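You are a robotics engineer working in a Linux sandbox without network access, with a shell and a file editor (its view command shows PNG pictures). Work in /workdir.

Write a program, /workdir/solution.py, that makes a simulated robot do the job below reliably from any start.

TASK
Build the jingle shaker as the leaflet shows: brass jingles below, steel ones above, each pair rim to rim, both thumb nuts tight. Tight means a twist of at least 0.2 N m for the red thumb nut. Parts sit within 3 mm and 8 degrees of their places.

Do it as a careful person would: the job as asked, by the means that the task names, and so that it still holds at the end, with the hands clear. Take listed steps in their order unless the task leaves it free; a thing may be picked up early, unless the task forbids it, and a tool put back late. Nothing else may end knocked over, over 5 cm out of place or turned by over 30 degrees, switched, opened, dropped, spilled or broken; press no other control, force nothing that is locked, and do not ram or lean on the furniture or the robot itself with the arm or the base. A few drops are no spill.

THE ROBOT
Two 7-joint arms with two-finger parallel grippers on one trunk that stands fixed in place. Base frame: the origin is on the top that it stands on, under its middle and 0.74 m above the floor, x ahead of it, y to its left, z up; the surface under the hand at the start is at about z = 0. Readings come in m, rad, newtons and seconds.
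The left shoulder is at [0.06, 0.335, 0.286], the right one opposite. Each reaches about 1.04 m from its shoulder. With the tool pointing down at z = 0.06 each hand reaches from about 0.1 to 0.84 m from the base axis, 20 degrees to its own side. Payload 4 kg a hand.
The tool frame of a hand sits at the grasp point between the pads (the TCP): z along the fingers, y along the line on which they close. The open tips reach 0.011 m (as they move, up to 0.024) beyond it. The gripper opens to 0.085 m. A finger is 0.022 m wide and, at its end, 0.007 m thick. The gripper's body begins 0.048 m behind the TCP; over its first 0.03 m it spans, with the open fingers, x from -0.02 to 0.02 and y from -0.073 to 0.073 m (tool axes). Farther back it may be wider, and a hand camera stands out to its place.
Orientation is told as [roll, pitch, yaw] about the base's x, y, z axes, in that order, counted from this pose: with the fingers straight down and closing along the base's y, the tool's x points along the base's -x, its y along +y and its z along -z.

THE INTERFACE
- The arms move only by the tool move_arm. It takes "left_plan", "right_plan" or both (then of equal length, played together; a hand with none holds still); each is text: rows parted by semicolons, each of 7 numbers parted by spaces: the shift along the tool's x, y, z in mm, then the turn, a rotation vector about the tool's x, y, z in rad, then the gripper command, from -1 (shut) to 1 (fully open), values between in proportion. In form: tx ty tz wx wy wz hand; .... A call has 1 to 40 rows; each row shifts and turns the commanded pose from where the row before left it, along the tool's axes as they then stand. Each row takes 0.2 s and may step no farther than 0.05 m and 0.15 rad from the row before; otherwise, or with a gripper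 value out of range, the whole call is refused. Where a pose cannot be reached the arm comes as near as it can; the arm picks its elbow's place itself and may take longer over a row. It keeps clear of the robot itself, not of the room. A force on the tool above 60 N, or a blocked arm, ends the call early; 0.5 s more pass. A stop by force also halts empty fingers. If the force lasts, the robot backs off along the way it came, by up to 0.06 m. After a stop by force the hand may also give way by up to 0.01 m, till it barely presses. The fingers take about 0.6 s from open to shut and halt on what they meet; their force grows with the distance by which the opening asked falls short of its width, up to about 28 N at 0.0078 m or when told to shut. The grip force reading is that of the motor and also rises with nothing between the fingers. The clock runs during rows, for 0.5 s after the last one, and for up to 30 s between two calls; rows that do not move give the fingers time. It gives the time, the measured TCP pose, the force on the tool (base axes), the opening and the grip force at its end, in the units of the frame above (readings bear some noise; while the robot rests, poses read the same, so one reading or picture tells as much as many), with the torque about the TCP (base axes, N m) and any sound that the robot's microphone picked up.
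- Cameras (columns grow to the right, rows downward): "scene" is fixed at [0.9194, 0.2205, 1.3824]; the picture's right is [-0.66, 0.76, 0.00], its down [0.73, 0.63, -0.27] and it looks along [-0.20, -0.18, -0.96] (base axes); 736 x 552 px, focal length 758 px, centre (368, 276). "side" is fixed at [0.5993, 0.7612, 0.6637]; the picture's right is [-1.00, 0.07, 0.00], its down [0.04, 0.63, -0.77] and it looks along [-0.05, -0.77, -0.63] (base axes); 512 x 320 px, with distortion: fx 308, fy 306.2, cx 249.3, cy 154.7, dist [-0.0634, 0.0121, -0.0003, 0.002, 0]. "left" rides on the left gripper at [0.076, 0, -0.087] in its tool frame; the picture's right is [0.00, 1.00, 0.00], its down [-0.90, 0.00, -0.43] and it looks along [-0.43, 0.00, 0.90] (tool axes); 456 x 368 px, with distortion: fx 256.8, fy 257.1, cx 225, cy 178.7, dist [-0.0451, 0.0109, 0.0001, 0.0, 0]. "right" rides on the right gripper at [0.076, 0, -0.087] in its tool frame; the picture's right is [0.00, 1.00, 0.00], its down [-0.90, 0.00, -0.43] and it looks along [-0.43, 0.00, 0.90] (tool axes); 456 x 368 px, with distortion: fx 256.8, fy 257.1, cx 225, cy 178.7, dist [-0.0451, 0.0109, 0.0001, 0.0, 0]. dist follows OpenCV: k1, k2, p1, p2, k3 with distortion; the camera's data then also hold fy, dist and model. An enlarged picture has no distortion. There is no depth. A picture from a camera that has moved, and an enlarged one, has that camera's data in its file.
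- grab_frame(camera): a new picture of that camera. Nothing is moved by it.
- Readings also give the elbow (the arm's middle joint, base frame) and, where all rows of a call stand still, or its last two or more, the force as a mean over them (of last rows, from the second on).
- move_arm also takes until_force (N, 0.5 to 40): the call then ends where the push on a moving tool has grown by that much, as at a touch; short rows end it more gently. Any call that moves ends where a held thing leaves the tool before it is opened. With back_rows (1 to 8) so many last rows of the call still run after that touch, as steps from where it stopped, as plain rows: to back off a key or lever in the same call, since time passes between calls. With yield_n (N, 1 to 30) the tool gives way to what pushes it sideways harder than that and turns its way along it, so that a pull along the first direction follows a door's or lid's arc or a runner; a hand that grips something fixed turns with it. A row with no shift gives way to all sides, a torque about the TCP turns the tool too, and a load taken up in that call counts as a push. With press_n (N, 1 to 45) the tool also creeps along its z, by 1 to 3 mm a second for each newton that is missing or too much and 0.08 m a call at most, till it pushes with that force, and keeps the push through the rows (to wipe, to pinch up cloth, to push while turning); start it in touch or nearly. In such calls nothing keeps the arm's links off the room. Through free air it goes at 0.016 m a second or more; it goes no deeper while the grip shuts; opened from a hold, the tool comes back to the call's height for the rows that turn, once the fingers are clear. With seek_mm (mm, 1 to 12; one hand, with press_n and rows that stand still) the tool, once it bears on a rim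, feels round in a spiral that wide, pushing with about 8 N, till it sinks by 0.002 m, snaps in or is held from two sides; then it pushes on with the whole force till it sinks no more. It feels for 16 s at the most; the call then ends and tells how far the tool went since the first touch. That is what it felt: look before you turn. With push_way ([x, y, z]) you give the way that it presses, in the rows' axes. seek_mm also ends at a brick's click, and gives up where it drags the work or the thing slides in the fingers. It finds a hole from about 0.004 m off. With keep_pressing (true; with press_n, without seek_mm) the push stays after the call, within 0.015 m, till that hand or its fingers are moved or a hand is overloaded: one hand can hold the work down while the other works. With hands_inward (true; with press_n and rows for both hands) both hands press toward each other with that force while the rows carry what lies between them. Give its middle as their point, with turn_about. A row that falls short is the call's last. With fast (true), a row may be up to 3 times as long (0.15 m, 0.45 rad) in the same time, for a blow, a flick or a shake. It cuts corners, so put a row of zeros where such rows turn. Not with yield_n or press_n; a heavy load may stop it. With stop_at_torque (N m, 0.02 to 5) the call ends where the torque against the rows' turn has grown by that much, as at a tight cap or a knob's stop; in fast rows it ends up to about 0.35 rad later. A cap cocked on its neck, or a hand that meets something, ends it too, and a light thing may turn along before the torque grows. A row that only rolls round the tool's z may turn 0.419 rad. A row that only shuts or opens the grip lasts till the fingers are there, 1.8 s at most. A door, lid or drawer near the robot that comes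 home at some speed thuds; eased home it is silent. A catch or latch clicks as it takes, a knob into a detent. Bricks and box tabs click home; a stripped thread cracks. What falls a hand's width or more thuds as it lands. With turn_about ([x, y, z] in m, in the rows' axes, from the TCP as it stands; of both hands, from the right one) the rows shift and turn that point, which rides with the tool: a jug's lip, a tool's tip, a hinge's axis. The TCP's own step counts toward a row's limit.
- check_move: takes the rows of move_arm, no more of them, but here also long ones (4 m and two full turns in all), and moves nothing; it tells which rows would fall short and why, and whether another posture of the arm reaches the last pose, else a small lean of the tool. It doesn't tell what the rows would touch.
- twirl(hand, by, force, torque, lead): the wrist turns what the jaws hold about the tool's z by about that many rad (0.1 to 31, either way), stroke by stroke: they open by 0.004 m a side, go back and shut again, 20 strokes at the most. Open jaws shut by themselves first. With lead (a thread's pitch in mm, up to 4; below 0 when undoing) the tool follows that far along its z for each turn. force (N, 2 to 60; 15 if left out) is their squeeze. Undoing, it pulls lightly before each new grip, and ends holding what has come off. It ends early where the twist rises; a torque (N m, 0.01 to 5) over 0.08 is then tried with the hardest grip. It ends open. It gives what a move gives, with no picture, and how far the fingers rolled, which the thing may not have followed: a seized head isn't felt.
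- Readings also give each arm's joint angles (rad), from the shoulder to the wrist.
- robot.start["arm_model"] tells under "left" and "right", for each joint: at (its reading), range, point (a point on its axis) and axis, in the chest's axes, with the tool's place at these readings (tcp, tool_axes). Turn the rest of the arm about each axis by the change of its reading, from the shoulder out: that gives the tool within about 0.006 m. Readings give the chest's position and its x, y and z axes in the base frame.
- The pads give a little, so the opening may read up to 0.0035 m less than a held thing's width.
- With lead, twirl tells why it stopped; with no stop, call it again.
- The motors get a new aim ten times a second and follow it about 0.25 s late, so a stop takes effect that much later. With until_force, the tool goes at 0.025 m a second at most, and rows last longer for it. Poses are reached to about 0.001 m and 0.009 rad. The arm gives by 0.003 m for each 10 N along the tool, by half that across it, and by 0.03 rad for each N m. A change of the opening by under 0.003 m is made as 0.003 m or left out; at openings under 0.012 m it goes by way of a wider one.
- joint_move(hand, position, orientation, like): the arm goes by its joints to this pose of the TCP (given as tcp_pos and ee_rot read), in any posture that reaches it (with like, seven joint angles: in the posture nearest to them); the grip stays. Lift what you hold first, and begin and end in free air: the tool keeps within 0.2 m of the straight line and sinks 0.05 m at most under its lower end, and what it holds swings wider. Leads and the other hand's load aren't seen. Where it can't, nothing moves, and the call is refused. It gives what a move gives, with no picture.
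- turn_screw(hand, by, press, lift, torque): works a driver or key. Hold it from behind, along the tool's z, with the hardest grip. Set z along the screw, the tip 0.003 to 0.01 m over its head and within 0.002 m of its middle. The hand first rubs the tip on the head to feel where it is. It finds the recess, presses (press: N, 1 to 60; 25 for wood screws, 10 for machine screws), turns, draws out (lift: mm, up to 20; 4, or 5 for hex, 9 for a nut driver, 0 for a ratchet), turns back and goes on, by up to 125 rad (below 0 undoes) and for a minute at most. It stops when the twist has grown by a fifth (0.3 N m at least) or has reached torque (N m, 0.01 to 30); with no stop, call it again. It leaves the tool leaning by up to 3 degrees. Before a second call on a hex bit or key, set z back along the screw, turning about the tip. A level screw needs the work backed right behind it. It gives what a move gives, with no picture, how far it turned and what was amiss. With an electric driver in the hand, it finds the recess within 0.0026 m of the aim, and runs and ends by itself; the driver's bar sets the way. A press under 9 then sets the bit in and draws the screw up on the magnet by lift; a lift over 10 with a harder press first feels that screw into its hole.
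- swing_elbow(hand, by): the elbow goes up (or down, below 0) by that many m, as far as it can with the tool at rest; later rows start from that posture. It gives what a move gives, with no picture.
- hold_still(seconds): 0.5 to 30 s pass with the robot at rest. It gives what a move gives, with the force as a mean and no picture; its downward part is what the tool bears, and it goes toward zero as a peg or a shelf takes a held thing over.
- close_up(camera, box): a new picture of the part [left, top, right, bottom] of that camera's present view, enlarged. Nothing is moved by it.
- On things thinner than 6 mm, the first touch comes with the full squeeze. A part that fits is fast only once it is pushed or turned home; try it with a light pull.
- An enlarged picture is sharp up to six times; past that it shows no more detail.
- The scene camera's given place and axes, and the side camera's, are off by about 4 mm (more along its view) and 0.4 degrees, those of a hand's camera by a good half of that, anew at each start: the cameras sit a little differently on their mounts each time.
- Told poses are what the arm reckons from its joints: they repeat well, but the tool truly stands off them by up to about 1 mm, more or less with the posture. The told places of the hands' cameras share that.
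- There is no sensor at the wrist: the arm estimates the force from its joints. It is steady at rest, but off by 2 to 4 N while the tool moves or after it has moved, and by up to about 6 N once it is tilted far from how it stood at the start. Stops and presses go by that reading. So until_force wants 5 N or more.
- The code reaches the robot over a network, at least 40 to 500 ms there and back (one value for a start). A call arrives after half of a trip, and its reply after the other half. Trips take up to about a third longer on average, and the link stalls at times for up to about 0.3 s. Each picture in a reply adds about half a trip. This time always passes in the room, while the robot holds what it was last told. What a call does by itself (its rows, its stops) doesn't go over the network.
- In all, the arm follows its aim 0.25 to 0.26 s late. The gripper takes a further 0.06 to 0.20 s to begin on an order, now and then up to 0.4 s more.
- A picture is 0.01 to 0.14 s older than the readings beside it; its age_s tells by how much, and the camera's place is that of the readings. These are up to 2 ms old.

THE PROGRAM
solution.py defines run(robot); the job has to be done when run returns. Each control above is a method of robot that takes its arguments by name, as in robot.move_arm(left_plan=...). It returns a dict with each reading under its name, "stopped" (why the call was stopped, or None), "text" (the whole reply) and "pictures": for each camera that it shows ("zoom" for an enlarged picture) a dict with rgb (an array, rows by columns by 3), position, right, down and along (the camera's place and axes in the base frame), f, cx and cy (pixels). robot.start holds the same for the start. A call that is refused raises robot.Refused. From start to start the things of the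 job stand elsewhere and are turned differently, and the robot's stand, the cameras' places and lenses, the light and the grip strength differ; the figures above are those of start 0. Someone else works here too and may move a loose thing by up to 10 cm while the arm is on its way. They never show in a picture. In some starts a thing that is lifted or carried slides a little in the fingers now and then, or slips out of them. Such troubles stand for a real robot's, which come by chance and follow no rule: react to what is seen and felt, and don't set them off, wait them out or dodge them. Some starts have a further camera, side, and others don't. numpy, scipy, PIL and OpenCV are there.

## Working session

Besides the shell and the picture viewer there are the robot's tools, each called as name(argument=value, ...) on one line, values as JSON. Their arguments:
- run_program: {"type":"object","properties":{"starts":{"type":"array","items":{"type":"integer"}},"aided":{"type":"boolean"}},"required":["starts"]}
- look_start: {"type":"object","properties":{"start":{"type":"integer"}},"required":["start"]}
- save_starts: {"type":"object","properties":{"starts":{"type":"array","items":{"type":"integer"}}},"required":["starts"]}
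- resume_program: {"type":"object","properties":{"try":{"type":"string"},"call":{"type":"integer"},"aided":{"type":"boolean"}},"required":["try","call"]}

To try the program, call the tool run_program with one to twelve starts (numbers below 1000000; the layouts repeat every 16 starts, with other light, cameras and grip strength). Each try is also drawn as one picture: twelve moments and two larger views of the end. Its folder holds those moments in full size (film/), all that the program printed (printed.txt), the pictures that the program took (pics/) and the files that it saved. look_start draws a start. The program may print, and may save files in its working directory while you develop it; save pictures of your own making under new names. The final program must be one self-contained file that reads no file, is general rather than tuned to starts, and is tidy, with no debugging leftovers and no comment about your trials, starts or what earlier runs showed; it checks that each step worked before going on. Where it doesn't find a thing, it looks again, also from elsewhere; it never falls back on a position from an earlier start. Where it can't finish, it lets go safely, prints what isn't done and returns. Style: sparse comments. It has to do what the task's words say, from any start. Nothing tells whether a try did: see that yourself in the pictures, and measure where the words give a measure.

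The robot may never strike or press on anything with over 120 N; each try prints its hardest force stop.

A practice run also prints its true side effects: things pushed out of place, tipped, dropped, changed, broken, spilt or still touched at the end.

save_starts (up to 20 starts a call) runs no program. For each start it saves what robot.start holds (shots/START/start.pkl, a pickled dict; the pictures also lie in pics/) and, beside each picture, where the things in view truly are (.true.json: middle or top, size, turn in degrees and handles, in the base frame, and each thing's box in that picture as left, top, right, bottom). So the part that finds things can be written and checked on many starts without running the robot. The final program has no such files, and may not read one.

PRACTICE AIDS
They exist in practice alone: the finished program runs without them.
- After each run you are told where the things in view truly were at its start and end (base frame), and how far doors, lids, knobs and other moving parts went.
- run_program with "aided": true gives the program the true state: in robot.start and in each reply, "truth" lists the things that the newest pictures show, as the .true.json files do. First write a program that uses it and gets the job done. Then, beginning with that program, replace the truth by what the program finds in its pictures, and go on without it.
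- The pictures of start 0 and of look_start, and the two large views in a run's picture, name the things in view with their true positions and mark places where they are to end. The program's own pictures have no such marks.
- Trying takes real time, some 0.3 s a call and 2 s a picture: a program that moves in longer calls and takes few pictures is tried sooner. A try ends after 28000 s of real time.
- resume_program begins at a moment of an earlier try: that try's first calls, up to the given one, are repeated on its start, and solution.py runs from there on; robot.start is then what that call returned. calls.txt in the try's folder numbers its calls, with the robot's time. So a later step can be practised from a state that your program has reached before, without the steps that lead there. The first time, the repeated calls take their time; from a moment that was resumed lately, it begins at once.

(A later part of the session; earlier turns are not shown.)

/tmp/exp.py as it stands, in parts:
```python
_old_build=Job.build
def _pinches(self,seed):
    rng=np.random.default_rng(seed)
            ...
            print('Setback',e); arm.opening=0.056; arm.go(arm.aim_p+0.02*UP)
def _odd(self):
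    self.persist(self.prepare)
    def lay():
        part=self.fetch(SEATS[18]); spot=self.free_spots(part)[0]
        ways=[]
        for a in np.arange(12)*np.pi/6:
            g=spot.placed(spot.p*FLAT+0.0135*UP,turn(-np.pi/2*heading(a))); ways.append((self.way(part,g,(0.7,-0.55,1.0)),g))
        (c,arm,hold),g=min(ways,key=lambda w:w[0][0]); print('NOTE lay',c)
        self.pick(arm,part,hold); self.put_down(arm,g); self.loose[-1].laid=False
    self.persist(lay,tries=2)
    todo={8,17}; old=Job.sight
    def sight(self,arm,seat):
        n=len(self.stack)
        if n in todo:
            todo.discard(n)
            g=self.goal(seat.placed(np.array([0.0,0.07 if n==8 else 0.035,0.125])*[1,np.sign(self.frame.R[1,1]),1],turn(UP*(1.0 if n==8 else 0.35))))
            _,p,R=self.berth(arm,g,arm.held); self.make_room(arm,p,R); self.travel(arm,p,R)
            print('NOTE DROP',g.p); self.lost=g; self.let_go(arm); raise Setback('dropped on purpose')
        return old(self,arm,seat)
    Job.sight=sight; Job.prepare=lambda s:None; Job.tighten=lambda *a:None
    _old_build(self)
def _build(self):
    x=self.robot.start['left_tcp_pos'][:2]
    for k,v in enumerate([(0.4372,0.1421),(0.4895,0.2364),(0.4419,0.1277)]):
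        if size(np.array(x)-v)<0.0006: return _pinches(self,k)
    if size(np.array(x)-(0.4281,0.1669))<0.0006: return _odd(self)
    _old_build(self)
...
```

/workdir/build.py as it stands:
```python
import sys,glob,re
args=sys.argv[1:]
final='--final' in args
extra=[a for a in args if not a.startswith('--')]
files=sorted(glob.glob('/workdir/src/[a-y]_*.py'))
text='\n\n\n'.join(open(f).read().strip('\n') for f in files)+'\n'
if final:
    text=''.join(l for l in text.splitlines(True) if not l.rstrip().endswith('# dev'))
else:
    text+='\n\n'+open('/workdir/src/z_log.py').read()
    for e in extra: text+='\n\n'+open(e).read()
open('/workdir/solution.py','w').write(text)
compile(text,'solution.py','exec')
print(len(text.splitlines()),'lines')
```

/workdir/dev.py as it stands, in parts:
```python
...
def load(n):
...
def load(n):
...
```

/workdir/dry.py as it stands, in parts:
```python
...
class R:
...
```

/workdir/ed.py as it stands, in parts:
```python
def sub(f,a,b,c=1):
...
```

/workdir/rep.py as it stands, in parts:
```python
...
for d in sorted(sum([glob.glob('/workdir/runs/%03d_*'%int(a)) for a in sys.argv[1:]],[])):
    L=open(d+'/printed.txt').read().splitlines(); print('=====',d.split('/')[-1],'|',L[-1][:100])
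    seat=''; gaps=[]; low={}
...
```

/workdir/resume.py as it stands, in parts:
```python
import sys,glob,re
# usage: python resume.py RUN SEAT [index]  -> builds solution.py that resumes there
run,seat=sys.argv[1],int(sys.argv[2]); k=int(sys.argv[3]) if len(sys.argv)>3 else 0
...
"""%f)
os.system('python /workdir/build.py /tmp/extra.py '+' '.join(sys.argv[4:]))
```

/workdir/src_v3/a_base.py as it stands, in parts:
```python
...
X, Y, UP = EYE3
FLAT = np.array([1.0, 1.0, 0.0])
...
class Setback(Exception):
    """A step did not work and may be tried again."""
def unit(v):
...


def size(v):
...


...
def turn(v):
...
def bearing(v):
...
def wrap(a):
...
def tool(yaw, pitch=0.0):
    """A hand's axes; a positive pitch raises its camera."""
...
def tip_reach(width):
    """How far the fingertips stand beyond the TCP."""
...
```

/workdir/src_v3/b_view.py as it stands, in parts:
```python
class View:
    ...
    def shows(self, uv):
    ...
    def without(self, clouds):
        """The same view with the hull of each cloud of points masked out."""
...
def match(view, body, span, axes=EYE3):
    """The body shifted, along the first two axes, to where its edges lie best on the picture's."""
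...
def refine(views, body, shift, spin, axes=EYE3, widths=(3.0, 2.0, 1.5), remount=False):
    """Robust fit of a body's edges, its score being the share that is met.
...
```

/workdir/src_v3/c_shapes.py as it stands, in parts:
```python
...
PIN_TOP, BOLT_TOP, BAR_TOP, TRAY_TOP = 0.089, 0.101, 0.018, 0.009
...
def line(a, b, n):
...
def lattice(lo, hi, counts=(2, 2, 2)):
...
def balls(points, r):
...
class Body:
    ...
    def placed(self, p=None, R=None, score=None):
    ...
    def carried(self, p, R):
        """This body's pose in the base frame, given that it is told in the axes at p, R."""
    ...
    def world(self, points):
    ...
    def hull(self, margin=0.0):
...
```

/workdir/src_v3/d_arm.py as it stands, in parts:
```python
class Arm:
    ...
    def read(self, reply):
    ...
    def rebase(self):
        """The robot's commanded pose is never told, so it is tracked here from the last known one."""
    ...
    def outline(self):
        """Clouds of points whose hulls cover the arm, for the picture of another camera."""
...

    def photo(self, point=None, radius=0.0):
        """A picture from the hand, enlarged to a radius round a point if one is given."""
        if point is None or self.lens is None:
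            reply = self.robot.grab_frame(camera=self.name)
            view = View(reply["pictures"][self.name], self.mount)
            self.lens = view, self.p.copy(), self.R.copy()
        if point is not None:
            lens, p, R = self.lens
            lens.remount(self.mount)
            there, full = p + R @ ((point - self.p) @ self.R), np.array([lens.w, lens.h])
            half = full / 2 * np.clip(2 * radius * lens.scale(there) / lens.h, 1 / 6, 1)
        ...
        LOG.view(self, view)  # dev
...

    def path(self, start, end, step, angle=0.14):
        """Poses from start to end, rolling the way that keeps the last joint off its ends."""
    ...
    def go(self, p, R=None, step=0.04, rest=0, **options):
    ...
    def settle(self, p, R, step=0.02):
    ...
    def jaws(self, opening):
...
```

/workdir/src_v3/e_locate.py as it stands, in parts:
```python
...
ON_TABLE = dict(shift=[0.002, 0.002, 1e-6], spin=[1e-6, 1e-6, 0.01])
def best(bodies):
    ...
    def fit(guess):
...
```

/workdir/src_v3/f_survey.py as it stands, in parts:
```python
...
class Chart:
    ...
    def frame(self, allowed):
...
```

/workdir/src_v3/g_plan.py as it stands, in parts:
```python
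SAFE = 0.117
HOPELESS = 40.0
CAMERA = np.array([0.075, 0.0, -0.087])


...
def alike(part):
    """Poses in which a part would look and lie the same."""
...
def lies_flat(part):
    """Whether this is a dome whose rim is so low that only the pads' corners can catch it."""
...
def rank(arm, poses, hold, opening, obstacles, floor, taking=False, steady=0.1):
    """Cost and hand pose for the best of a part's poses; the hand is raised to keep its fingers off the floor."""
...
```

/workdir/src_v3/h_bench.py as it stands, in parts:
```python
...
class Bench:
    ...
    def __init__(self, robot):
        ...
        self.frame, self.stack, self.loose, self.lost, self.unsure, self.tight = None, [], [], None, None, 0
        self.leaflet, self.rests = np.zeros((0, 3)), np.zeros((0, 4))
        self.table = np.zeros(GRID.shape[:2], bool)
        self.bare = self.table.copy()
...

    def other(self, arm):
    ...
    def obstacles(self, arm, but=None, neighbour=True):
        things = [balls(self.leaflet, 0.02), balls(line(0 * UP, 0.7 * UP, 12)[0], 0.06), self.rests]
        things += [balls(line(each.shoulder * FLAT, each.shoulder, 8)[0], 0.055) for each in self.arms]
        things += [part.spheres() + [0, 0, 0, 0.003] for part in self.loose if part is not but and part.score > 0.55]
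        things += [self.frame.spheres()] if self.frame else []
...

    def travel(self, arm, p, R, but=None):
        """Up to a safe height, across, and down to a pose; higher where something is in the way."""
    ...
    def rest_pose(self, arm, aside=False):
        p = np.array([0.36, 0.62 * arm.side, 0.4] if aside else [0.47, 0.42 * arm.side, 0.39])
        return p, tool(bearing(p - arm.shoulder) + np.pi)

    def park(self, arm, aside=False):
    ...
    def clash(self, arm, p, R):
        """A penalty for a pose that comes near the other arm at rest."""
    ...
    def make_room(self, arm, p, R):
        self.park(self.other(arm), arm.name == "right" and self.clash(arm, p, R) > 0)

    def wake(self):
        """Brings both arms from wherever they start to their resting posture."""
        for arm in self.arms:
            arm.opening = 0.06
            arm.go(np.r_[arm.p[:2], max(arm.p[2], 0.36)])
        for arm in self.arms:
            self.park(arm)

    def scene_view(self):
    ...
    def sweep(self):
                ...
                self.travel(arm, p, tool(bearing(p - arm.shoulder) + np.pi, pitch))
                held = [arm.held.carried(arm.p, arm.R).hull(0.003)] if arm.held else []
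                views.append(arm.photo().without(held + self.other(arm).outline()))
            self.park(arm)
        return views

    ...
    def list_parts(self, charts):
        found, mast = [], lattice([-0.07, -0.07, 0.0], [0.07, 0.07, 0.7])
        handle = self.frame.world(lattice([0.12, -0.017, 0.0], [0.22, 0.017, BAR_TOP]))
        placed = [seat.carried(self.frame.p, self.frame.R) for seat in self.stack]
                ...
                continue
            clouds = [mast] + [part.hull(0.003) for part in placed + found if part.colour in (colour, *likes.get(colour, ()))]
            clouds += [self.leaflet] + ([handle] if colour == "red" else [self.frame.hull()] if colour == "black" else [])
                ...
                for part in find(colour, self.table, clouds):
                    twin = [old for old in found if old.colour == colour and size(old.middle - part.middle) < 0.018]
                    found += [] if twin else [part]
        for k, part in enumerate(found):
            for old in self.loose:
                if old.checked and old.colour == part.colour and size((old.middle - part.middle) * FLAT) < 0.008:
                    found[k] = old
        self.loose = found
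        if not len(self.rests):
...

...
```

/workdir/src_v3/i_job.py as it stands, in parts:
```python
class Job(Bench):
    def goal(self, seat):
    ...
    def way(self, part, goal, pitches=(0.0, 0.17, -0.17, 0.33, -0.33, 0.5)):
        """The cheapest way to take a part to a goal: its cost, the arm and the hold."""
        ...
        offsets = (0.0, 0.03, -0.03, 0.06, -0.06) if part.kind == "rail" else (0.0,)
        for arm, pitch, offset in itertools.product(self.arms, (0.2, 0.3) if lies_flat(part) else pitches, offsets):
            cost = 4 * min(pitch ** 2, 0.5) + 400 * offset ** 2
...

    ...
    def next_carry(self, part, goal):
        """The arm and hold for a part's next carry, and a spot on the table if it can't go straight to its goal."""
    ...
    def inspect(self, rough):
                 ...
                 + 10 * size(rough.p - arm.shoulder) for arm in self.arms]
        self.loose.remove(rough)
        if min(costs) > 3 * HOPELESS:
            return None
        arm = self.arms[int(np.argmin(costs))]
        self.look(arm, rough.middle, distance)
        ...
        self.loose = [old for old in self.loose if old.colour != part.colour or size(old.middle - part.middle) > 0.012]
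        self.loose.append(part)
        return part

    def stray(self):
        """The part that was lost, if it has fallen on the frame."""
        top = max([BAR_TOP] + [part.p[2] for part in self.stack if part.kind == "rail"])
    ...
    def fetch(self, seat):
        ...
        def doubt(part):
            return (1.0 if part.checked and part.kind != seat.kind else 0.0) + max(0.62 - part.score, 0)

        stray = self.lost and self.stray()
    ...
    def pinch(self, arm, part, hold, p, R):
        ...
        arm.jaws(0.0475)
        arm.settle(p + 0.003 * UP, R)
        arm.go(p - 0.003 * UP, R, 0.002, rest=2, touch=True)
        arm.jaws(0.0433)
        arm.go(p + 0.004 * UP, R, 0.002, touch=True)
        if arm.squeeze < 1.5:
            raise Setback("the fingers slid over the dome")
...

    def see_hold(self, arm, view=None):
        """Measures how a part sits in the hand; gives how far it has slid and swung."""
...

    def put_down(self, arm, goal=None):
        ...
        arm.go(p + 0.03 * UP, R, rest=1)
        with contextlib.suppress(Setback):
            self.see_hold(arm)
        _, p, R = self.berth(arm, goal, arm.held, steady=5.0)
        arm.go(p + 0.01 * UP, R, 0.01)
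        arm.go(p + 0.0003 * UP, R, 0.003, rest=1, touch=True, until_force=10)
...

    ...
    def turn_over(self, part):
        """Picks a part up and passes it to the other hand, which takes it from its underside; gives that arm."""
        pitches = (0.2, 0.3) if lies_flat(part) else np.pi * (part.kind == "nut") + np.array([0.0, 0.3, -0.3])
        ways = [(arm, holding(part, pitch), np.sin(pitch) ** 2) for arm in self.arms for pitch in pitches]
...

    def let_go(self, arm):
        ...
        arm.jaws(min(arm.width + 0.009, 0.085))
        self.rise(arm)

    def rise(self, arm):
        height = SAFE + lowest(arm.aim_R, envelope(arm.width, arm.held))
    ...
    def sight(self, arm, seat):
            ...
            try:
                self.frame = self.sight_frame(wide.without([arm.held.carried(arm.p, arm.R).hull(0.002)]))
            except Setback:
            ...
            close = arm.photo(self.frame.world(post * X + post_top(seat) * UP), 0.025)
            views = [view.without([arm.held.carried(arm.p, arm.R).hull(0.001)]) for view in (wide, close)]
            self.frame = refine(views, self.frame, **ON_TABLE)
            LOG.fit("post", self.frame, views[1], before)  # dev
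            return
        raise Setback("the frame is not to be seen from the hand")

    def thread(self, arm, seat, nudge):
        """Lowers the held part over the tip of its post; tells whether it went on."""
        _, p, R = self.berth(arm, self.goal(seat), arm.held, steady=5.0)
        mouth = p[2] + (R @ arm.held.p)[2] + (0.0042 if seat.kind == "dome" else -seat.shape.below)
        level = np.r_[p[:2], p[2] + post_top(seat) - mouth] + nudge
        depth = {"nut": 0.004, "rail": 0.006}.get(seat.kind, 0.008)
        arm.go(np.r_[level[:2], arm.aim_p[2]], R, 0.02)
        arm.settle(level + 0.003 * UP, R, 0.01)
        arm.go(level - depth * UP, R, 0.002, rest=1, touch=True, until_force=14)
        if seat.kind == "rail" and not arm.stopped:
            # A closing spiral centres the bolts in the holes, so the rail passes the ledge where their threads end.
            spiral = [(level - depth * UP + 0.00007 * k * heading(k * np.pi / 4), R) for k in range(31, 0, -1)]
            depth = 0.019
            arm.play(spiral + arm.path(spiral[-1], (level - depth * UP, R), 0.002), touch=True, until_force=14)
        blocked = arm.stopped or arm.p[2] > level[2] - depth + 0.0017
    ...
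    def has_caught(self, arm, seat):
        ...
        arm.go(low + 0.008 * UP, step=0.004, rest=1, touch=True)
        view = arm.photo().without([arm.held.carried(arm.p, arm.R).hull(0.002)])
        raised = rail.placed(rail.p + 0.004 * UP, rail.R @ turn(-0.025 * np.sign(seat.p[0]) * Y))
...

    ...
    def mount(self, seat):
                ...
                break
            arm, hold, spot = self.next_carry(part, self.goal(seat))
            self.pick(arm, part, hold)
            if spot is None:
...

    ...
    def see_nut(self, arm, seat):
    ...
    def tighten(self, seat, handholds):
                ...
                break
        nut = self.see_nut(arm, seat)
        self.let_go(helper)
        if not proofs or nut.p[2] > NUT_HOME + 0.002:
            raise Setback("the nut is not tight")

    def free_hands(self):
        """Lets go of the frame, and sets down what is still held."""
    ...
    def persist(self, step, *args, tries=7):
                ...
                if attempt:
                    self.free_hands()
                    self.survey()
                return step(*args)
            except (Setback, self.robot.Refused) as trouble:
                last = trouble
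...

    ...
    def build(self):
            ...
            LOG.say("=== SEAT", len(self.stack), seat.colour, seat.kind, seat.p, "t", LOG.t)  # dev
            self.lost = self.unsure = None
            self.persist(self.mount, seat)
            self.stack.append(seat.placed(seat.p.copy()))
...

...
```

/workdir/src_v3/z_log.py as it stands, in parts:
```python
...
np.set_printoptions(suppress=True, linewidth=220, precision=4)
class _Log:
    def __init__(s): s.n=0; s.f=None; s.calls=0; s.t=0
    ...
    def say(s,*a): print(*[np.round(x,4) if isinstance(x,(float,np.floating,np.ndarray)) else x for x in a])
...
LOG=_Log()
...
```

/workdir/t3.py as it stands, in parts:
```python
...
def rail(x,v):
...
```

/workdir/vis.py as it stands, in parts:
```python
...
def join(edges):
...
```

```bash
cd /workdir && cat ed.py && cat > /tmp/e1.py <<'E'
import sys; sys.path.insert(0,'/workdir')
from ed import *
# --- bench
sub('h_','''        things += [balls(line(each.shoulder * FLAT, each.shoulder, 8)[0], 0.055) for each in self.arms]
''','''        things += [balls(line(each.shoulder * FLAT, each.shoulder + 0.25 * UP * (each is not arm), 14)[0], 0.055)
                   for each in self.arms]
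''')
sub('h_','[0.36, 0.62 * arm.side, 0.4]','[0.25, 0.645 * arm.side, 0.4]')
sub('h_','''        self.park(self.other(arm), arm.name == "right" and self.clash(arm, p, R) > 0)
''','''        self.park(self.other(arm), arm.name == "right" and self.clash(arm, p, R) + self.clash(arm, arm.p, arm.R) > 0)

    def park_both(self):
        for arm in sorted(self.arms, key=lambda arm: arm.p[1] * arm.side):
            self.park(arm)
''')
sub('h_','''            arm.go(np.r_[arm.p[:2], max(arm.p[2], 0.36)])
        for arm in self.arms:
            self.park(arm)
''','''            arm.go(np.r_[arm.p[:2], max(arm.p[2], 0.36)])
        for arm in self.arms:
            self.park(arm)
''')
sub('h_','''        for arm in self.arms:
            self.park(arm)
        charts =''','''        self.park_both()
        charts =''')
sub('h_','''        for arm in self.arms:
            self.park(arm)
        view = self.scene_view()''','''        self.park_both()
        view = self.scene_view()''')
sub('h_','''        found, mast = [], lattice([-0.07, -0.07, 0.0], [0.07, 0.07, 0.7])
''','''        found, columns = [], [lattice([-0.07, -0.07, 0.0], [0.07, 0.07, 0.7])]
        columns += [arm.shoulder * FLAT + lattice([-0.05, -0.05, 0.0], [0.05, 0.05, 0.3]) for arm in self.arms]
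''')
sub('h_','clouds = [mast] + [part','clouds = columns + [part')
sub('h_','''                    twin = [old for old in found if old.colour == colour and size(old.middle - part.middle) < 0.018]
                    found += [] if twin else [part]
''','''                    twins = [old for old in found if old.colour == colour and size(old.middle - part.middle) < 0.018]
                    found = [old for old in found if old not in twins] + [best(twins + [part])]
''')
sub('h_','''                if old.checked and old.colour == part.colour and size((old.middle - part.middle) * FLAT) < 0.008:
                    found[k] = old
''','''                if old.colour == part.colour and size((old.middle - part.middle) * FLAT) < 0.008:
                    found[k] = old if old.checked else best([part, old])
''')
sub('h_','''        self.leaflet, self.rests = np.zeros((0, 3)), np.zeros((0, 4))
''','''        self.leaflet, self.rests, self.duds = np.zeros((0, 3)), np.zeros((0, 4)), []
''')
# --- job
sub('i_','''        self.loose.remove(rough)
        if min(costs) > 3 * HOPELESS:
''','''        self.loose.remove(rough)
        self.duds.append(rough)
        if min(costs) > HOPELESS:
''')
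sub('i_','''        self.loose.append(part)
        return part

    def stray''','''        self.loose.append(part)
        self.duds.pop()
        return part

    def stray''')
sub('i_','''            return (1.0 if part.checked and part.kind != seat.kind else 0.0) + max(0.62 - part.score, 0)
''','''            misses = sum(size((dud.middle - part.middle) * FLAT) < 0.012 for dud in self.duds)
            return (1.0 if part.checked and part.kind != seat.kind else 0.1 * misses) + max(0.62 - part.score, 0)
''')
sub('i_','''            self.lost = self.unsure = None
''','''            self.lost, self.unsure, self.duds = None, None, []
''')
sub('i_','''        arm.settle(p + 0.003 * UP, R)
        arm.go(p - 0.003 * UP, R, 0.002, rest=2, touch=True)
        arm.jaws(0.0433)
        arm.go(p + 0.004 * UP, R, 0.002, touch=True)
''','''        arm.settle(p + 0.004 * UP, R)
        arm.go(p - 0.003 * UP, R, 0.002, rest=1, touch=True)
        arm.go(np.r_[p[:2], arm.p[2] - 0.001], R, 0.002, rest=1, touch=True)
        arm.jaws(0.0415)
        arm.go(p + 0.008 * UP, R, 0.002, rest=1, touch=True)
''')
sub('i_','(0.2, 0.3) if lies_flat(part) else pitches','PINCH if lies_flat(part) else pitches')
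sub('i_','pitches = (0.2, 0.3) if lies_flat(part)','pitches = PINCH if lies_flat(part)')
sub('g_','HOPELESS = 40.0\n','HOPELESS = 40.0\nPINCH = (0.3, 0.38)\n')
sub('i_','''            LOG.fit("post", self.frame, views[1], before)  # dev
            return
        raise Setback("the frame is not to be seen from the hand")
''','''            LOG.fit("post", self.frame, views[1], before)  # dev
            if seat.kind == "rail":
                self.sight_other_bolt(arm, p - 0.14 * back, R, post)
            return
        raise Setback("the frame is not to be seen from the hand")

    def sight_other_bolt(self, arm, p, R, post):
        """Corrects the frame's heading about the bolt just measured, from a pose where the other one shows."""
        self.travel(arm, p, R)
        arm.go(p, R, rest=1)
        view = arm.photo(self.frame.world(-post * X + BOLT_TOP * UP), 0.025).without(arm.load())
        seen, pivot = refine([view], match(view, self.frame, 0.01), **ON_TABLE), self.frame.world(post * X)
        span = np.sign(post) * (pivot - seen.world(-post * X))
        LOG.fit("bolt", seen, view, self.frame)  # dev
        LOG.say("NOTE bolt", seen.score, size(span), np.degrees(wrap(bearing(span) - bearing(self.frame.R[:, 0]))))  # dev
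        if seen.score > 0.45 and abs(size(span) - 2 * abs(post)) < 0.002:
            self.frame = self.frame.placed(pivot - post * unit(span), turn(UP * bearing(span)))
''')
sub('i_','wide.without([arm.held.carried(arm.p, arm.R).hull(0.002)])','wide.without(arm.load())')
sub('i_','view.without([arm.held.carried(arm.p, arm.R).hull(0.001)])','view.without(arm.load(0.001))')
sub('i_','arm.photo().without([arm.held.carried(arm.p, arm.R).hull(0.002)])','arm.photo().without(arm.load())')
sub('h_','''                held = [arm.held.carried(arm.p, arm.R).hull(0.003)] if arm.held else []
                views.append(arm.photo().without(held + self.other(arm).outline()))
''','''                views.append(arm.photo().without(arm.load(0.003) + self.other(arm).outline()))
''')
sub('d_','''    def photo(self''','''    def load(self, margin=0.002):
        return [self.held.carried(self.p, self.R).hull(margin)] if self.held else []

    def photo(self''')
sub('i_','''    def see_hold(self''','''    def drag(self, rail, goal):
        """Draws a hemmed-in rail sideways, with the fingertips on its top."""
        self.loose.remove(rail)
        shift = min((k * 0.045 * unit(rail.R[:, 1] * FLAT) for k in (-1, 1)),
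                    key=lambda shift: self.way(rail.placed(rail.p + shift), goal)[0])
        holds = [rail.placed(tip_reach(0.05) * UP, tool(np.pi / 2, pitch).T) for pitch in (0.0, 0.25, -0.25)]
        (_, p, R), arm = min(((rank(arm, alike(rail), hold, 0.05, self.obstacles(arm, neighbour=False), 0.0), arm)
                              for arm in self.arms for hold in holds), key=lambda option: option[0][0])
        LOG.say("NOTE drag", _, arm.name, shift)  # dev
        self.make_room(arm, p, R)
        arm.opening = 0.05
        self.travel(arm, p + 0.015 * UP, R)
        arm.go(p - 0.004 * UP, R, 0.002, rest=1, touch=True, until_force=12)
        arm.go(arm.p - 0.0025 * UP, R, 0.002, touch=True)
        arm.go(arm.aim_p + shift, R, 0.005, touch=True)
        self.rise(arm)
        self.loose.append(rail.placed(rail.p + shift))

    def see_hold(self''')
sub('i_','''            arm, hold, spot = self.next_carry(part, self.goal(seat))
''','''            if part.kind == "rail" and part.p[2] < 0.022 and self.way(part, self.goal(seat))[0] > 15:
                self.drag(part, self.goal(seat))
                continue
            arm, hold, spot = self.next_carry(part, self.goal(seat))
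''')
sub('i_','''        nut = self.see_nut(arm, seat)
        self.let_go(helper)
''','''        nut = self.see_nut(arm, seat)
        self.park(arm)
        self.let_go(helper)
''')
sub('i_','''            self.rise(arm)
        for arm in self.arms:
            if arm.held:''','''            with contextlib.suppress(Setback):
                self.rise(arm)
        for arm in self.arms:
            if arm.held:''')
sub('i_','''        self.free_hands()
        for arm in self.arms:
            self.park(arm)
''','''        self.free_hands()
        self.park_both()
''')
sub('z_','''class _Log:''','''import builtins
_out=open('log.txt','w')
def print(*a):
    builtins.print(*a,file=_out,flush=True)
    if str(a[0]).startswith(('Setback','The shaker','Not done')): builtins.print(*a)
class _Log:''')
E
python /tmp/e1.py && python build.py && sed -i "s#L=open(d+'/printed.txt')#L=open(d+('/log.txt' if os.path.exists(d+'/log.txt') else '/printed.txt'))#; s/^import sys,glob,re/import sys,glob,re,os/" rep.py && cat sol.py resume.py && (time python dry.py "range(16)")
```

```text
def sub(f,a,b,c=1):
    f='/workdir/src/'+[x for x in __import__('os').listdir('/workdir/src') if x.startswith(f)][0]
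    s=open(f).read(); assert a in s,(f,a); open(f,'w').write(s.replace(a,b,c))
def between(f,a,b,new):
    f='/workdir/src/'+[x for x in __import__('os').listdir('/workdir/src') if x.startswith(f)][0]
    s=open(f).read(); i=s.index(a); j=s.index(b,i) if b else len(s); open(f,'w').write(s[:i]+new+s[j:])
1776 lines
import glob,pickle
exec('\n\n\n'.join(open(f).read() for f in sorted(glob.glob('/workdir/src/[a-z]_*.py'))))
from dev import load,sheet,draw
FIX={k:np.array(v)/1e3 for k,v in dict(left=[0.13,-2.43,-0.98,0.37,-3.13,4.28],right=[3.1,0.34,1.03,3.06,-0.56,2.0]).items()}
import sys,glob,re
# usage: python resume.py RUN SEAT [index]  -> builds solution.py that resumes there
run,seat=sys.argv[1],int(sys.argv[2]); k=int(sys.argv[3]) if len(sys.argv)>3 else 0
from dev import rundir
import pickle,os
d=rundir(run)
f=sorted(glob.glob(d+'/state_%02d_*.pkl'%seat),key=os.path.getmtime)[k]; st=pickle.load(open(f,'rb'))
calls=[l.split() for l in open(d+'/calls.txt') if l[0].isdigit()]
c=[int(l[0]) for l in calls if abs(float(l[1])-st['t'])<0.06 and l[3]=='move_arm']
print('try',os.path.basename(d),'call',c)
open('/tmp/extra.py','w').write("""
def _prep(self):
    st=pickle.load(open(%r,'rb'))
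    for a,m in zip(self.arms,st['mounts']): a.mount=m; a.hazards=st['leaflet'][st['leaflet'][:,2]>0.1]
    self.frame=Body('frame',*st['frame']); self.frame.stack=self.stack; self.stack+=[s.placed(s.p.copy()) for s in SEATS[:st['n']]]
    self.scene_mount,self.rests,self.leaflet=st['scene'],st['rests'],st['leaflet']
    self.survey()
Job.prepare=_prep
"""%f)
os.system('python /workdir/build.py /tmp/extra.py '+' '.join(sys.argv[4:]))Traceback (most recent call last):
  File "/workdir/dry.py", line 50, in <module>
    print(s,'cal',np.round(cal,1),' '.join(out),st,'t%.0f'%(time.time()-t),flush=True)
    ~~~~~^^^^^^^^^^^^^^^^^^^^^^^^^^^^^^^^^^^^^^^^^^^^^^^^^^^^^^^^^^^^^^^^^^^^^^^^^^^^^
TypeError: print() got an unexpected keyword argument 'flush'

real	0m18.335s
user	0m18.387s
sys	0m0.127s
```

```bash
cd /workdir && echo "del print" >> sol.py && (time python dry.py "range(8)" > /tmp/d1.txt & python dry.py "range(8,16)" > /tmp/d2.txt; wait); cat /tmp/d1.txt /tmp/d2.txt; python - <<'E'
import pickle,glob
for s in (0,1,2,3,4,5,8,12,16,28,42):
    print(s,pickle.load(open('/workdir/shots/%d/start.pkl'%s,'rb'))['left_tcp_pos'])
E
```

```text
0 cal [0.1 0.  0.1 0.1 0.1 0.1] c:r0.1 c:r0.1 c:r0.1 d:r0.1 d:r0.0 d:r0.0 s:l0.0 s:l0.2p0.17 r:l0.0 c:r0.0 c:r0.0 c:r0.0 d:r0.0 d:r0.0 d:r0.0 s:l0.0 s:(172)l2.0p1.57>(97)r10.8p0.55>r0.0 r:l0.0 n:l0.0 n:r0.4p0.17 [(0.1, 'right', 'nut'), (0.1, 'left', 'handle')] t18
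1 cal [0.1 0.1 0.1 0.1 0.1 0.1] c:r0.0 c:r0.0 c:r0.0 d:r0.0 d:r0.0 d:r0.0 s:l0.0 s:l0.0 r:l0.1 c:r0.0 c:r0.0 c:r0.0 d:r0.0 d:r0.0 d:r0.0 s:l0.0 s:(165)l2.5p1.57>(58)r8.8p0.55>l0.0 r:l0.1 n:l0.0 n:l0.0 [(0.5, 'right', 'nut'), (3.7, 'left', 'handle')] t18
2 cal [0.3 0.3 0.3 0.1 0.  0.1] c:r0.1 c:r0.1 c:r0.0 d:r0.1 d:r0.0 d:r0.0 s:l0.2p0.17 s:l0.1 r:l0.1 c:r0.0 c:r0.0 c:r0.0 d:r0.0 d:r0.0 d:r0.0 s:l0.2p0.17 s:(211)l2.5p1.57>(21)l7.1p0.55>l0.0 r:l0.1 n:l0.3p0.17 n:r1.9p0.50 [(0.0, 'left', 'nut'), (0.4, 'right', 'handle')] t18
3 cal [0.4 0.3 0.3 0.1 0.1 0.1] c:r0.0 c:r0.0 c:r0.0 d:r0.0 d:r0.0 d:r0.0 s:r0.0 s:l0.2p0.17 r:l0.8p0.17 c:r0.0 c:r0.0 c:r0.0 d:r0.2p0.17 d:r0.2p0.17 d:r0.2p0.17 s:r1.2p0.50 s:l0.0 r:l0.4p0.17 n:r0.5p0.33 - [(0.3, 'left', 'nut'), (0.3, 'right', 'handle')] t4
4 cal [0.3 0.3 0.3 0.1 0.  0.1] c:r0.2p0.17 c:r0.1 c:r0.0 d:r0.0 d:r0.0 d:r0.0 s:l0.0 s:l0.1p0.17 r:l0.1 c:r0.0 c:r0.0 c:r0.0 d:r0.0 d:r0.0 d:r0.0 s:l0.0 s:(161)l2.4p1.57>(55)l14.8p0.55>r0.0 r:l0.1 n:l0.0 n:r0.0 [(0.3, 'right', 'nut'), (6.5, 'left', 'handle')] t18
5 cal [1.2 0.5 1.2 0.3 0.  0.3] c:r0.0 c:r0.0 c:r0.0 d:r0.0 d:r0.0 d:r0.0 s:r0.1p0.17 s:l0.2p0.17 r:l1.7p0.17 c:r0.0 c:r0.0 c:r0.0 d:r0.0 d:r0.0 d:r0.0 s:r1.3p0.50 s:l0.2p0.17 r:l1.0p0.17 n:r0.5p0.33 n:l0.1 [(1.3, 'left', 'nut'), (0.8, 'right', 'handle')] t4
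6 cal [0.1 0.  0.1 0.2 0.2 0.2] c:r0.2 c:r0.3 c:r0.4p0.17 d:r0.2 d:r0.3 d:r0.4 s:l0.1 s:l0.1 r:l0.3p0.17 c:r0.2 c:r0.2 c:r0.3 d:r0.3p0.17 d:r0.4p0.17 d:r0.4p0.17 s:l0.0 s:l0.0 r:l0.3p0.17 n:l0.0 n:l1.2p0.50 [(0.2, 'left', 'nut'), (0.2, 'right', 'handle')] t4
7 cal [0.1 0.  0.1 0.1 0.1 0.1] c:r0.1 c:r0.1 c:r0.1 d:r0.1 d:r0.1 d:r0.1 s:l0.0 s:l0.0 r:l0.1 c:r0.1 c:r0.1 c:r0.1 d:r0.1 d:r0.0 d:r0.1 s:l0.0 s:l0.0 r:l0.1 n:l0.1 n:l0.0 [(0.0, 'right', 'nut'), (0.2, 'left', 'handle')] t3
8 cal [0.1 0.  0.1 0.1 0.1 0.1] c:r0.1 c:r0.0 c:r0.0 d:r0.0 d:r0.0 d:r0.0 s:l0.0 s:(263)l2.7p1.57>(49)l8.7p0.55>r0.0 r:l0.1 c:r0.0 c:r0.0 c:r0.0 d:r0.0 d:r0.0 d:r0.0 s:l0.0 s:l0.1p0.17 r:l0.0 n:l0.0 n:r0.1p0.17 [(0.1, 'right', 'nut'), (0.5, 'left', 'handle')] t18
9 cal [0.1 0.1 0.1 0.1 0.1 0.1] c:r0.0 c:r0.0 c:r0.0 d:r0.0 d:r0.0 d:r0.0 s:r0.1p0.17 s:l0.2p0.17 r:l0.5 c:r0.0 c:r0.0 c:r0.0 d:r0.0 d:r0.1 d:r0.0 s:l0.1p0.17 s:l0.1 r:l0.2 n:l0.1 n:l0.0 [(0.4, 'right', 'nut'), (3.5, 'right', 'handle')] t4
10 cal [0.1 0.1 0.1 0.3 0.  0.3] c:r0.5p0.33 c:r0.7p0.33 c:r4.1p0.33 d:r0.2p0.17 d:r0.1p0.17 d:r1.1p0.33 s:l0.0 s:l0.1 r:r0.1 c:r0.1 c:r0.0 c:r0.2p0.17 d:r0.1 d:r0.0 d:r0.0 - - r:r4.2 n:r0.2p0.17 n:r0.0 [(0.3, 'right', 'nut'), (7.3, 'left', 'handle')] t5
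11 cal [0.2 0.  0.2 0.3 0.6 0.5] c:r1.1p0.17 c:r1.1p0.17 c:r1.3p0.17 d:r0.9p0.17 d:r1.0p0.17 d:r1.2p0.17 s:l0.1p0.17 s:(124)l2.5p1.57>(46)l10.3p1.00>l0.2p0.17 r:l0.1 c:r0.6p0.17 c:r0.8p0.17 c:r1.0p0.17 d:l0.5p0.33 d:r1.1 d:r1.3p0.17 s:l0.0 s:l0.1p0.17 r:l0.1 n:l0.0 n:l1.2p0.33 [(1.5, 'left', 'nut'), (4.5, 'left', 'handle')] t20
12 cal [1.  0.3 1.  0.2 0.  0.3] c:r0.0 c:r0.0 c:r0.0 d:r0.0 d:r0.0 d:r0.0 s:r0.1 s:l0.0 r:l0.4 c:r0.0 c:r0.0 c:r0.0 d:r0.1p0.17 d:r0.1p0.17 d:r0.0 s:l0.5p0.33 s:l0.0 r:l0.4 n:r0.5p0.33 n:(11)r3.4p0.55>r0.0 [(0.9, 'left', 'nut'), (0.3, 'right', 'handle')] t8
13 cal [0.3 0.3 0.2 0.2 0.  0.1] c:r0.0 c:r0.0 c:r0.0 d:r0.0 d:r0.0 d:r0.0 s:r0.1 s:l0.2p0.17 r:l0.1 c:r0.0 c:r0.0 c:r0.0 d:r0.0 d:r0.0 d:r0.1 s:l0.2p0.17 s:l0.1p0.17 r:l0.1 n:r0.2p0.17 n:l0.0 [(1.1, 'right', 'nut'), (1.5, 'right', 'handle')] t4
14 cal [0.1 0.1 0.1 0.1 0.  0.1] c:r0.0 c:r0.0 c:r0.2p0.17 d:r0.0 d:r0.0 d:r0.1 s:l0.0 s:l0.0 r:l0.1 c:r0.0 c:r0.0 c:r0.0 d:r0.0 d:r0.0 d:r0.0 s:l0.0 s:(147)l2.5p1.57>(34)r9.4p0.55>l0.0 r:l0.1 n:l0.0 n:l0.2p0.17 [(0.1, 'left', 'nut'), (1.4, 'right', 'handle')] t17
15 cal [0.3 0.4 0.2 0.1 0.1 0.1] c:r0.1 c:r0.0 c:r0.0 d:r0.0 d:r0.0 d:r0.0 s:r0.2p0.17 s:l0.0 r:l0.1 c:r0.0 c:r0.0 c:r0.0 d:r0.0 d:r0.0 d:r0.0 s:l0.5p0.33 s:l0.0 r:l0.1 n:r0.4p0.17 n:l0.1 [(0.9, 'left', 'nut'), (0.7, 'right', 'handle')] t3
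0 [0.4372, 0.1421, 0.2804]
1 [0.4895, 0.2364, 0.272]
2 [0.4325, 0.1545, 0.3655]
3 [0.4382, 0.1394, 0.2698]
4 [0.4479, 0.1039, 0.3179]
5 [0.4419, 0.1277, 0.3232]
8 [0.4281, 0.1669, 0.2764]
12 [0.4523, 0.0836, 0.3014]
16 [0.4845, 0.2461, 0.2504]
28 [0.432, 0.1574, 0.3231]
42 [0.4246, 0.1759, 0.3301]
real	1m28.001s
user	1m27.368s
sys	0m0.419s
```

```bash
cd /workdir && python - <<'E'
s=open('/tmp/exp.py').read()
odd=s[s.index('def _odd'):s.index('def _build')]
open('/workdir/exp_chaos.py','w').write('_old_build=Job.build\n'+odd+'''
def _chaos(self,seed,rate=0.4):
    rng=np.random.default_rng(seed); old=Arm.play; count={}
    def play(arm,poses,touch=False,**o):
        n=len(self.stack)
        if arm.held and len(poses)>9 and not touch and not o and count.get(n,0)<1 and rng.random()<(0.9 if arm.held.kind in('rail','nut') else rate):
            count[n]=1; poses=poses[:40]; k=int(rng.integers(1,len(poses))); poses=poses[:k+3]
            key=arm.name+'_plan'; rows=arm.rows(poses)[key].split(';')
            rows=[r if i<k else r.rsplit(' ',1)[0]+' %.3f'%((arm.width+0.012)/0.0425-1) for i,r in enumerate(rows)]
            reply=arm.robot.move_arm(**{key:';'.join(rows)}); arm.read(reply); arm.rebase()
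            print('NOTE DROP',arm.held.kind,np.round(arm.p,3),np.round((arm.p-self.frame.p)@self.frame.R,3))
            arm.jaws(0.0); raise Setback('dropped on purpose')
        return old(arm,poses,touch,**o)
    Arm.play=play; Job.tighten=lambda *a:None
    _old_build(self)
def _build(self):
    x=self.robot.start['left_tcp_pos'][:2]
    for k,v in enumerate([(0.4372,0.1421),(0.4895,0.2364),(0.4419,0.1277),(0.4325,0.1545),(0.4382,0.1394),(0.4479,0.1039),(0.4523,0.0836)]):
        if size(np.array(x)-v)<0.0003: return _chaos(self,k+SEED)
    if size(np.array(x)-(0.4281,0.1669))<0.0003: return _odd(self)
    _old_build(self)
Job.build=_build
SEED=0
''')
E
python build.py exp_chaos.py
```

```text
1823 lines
```

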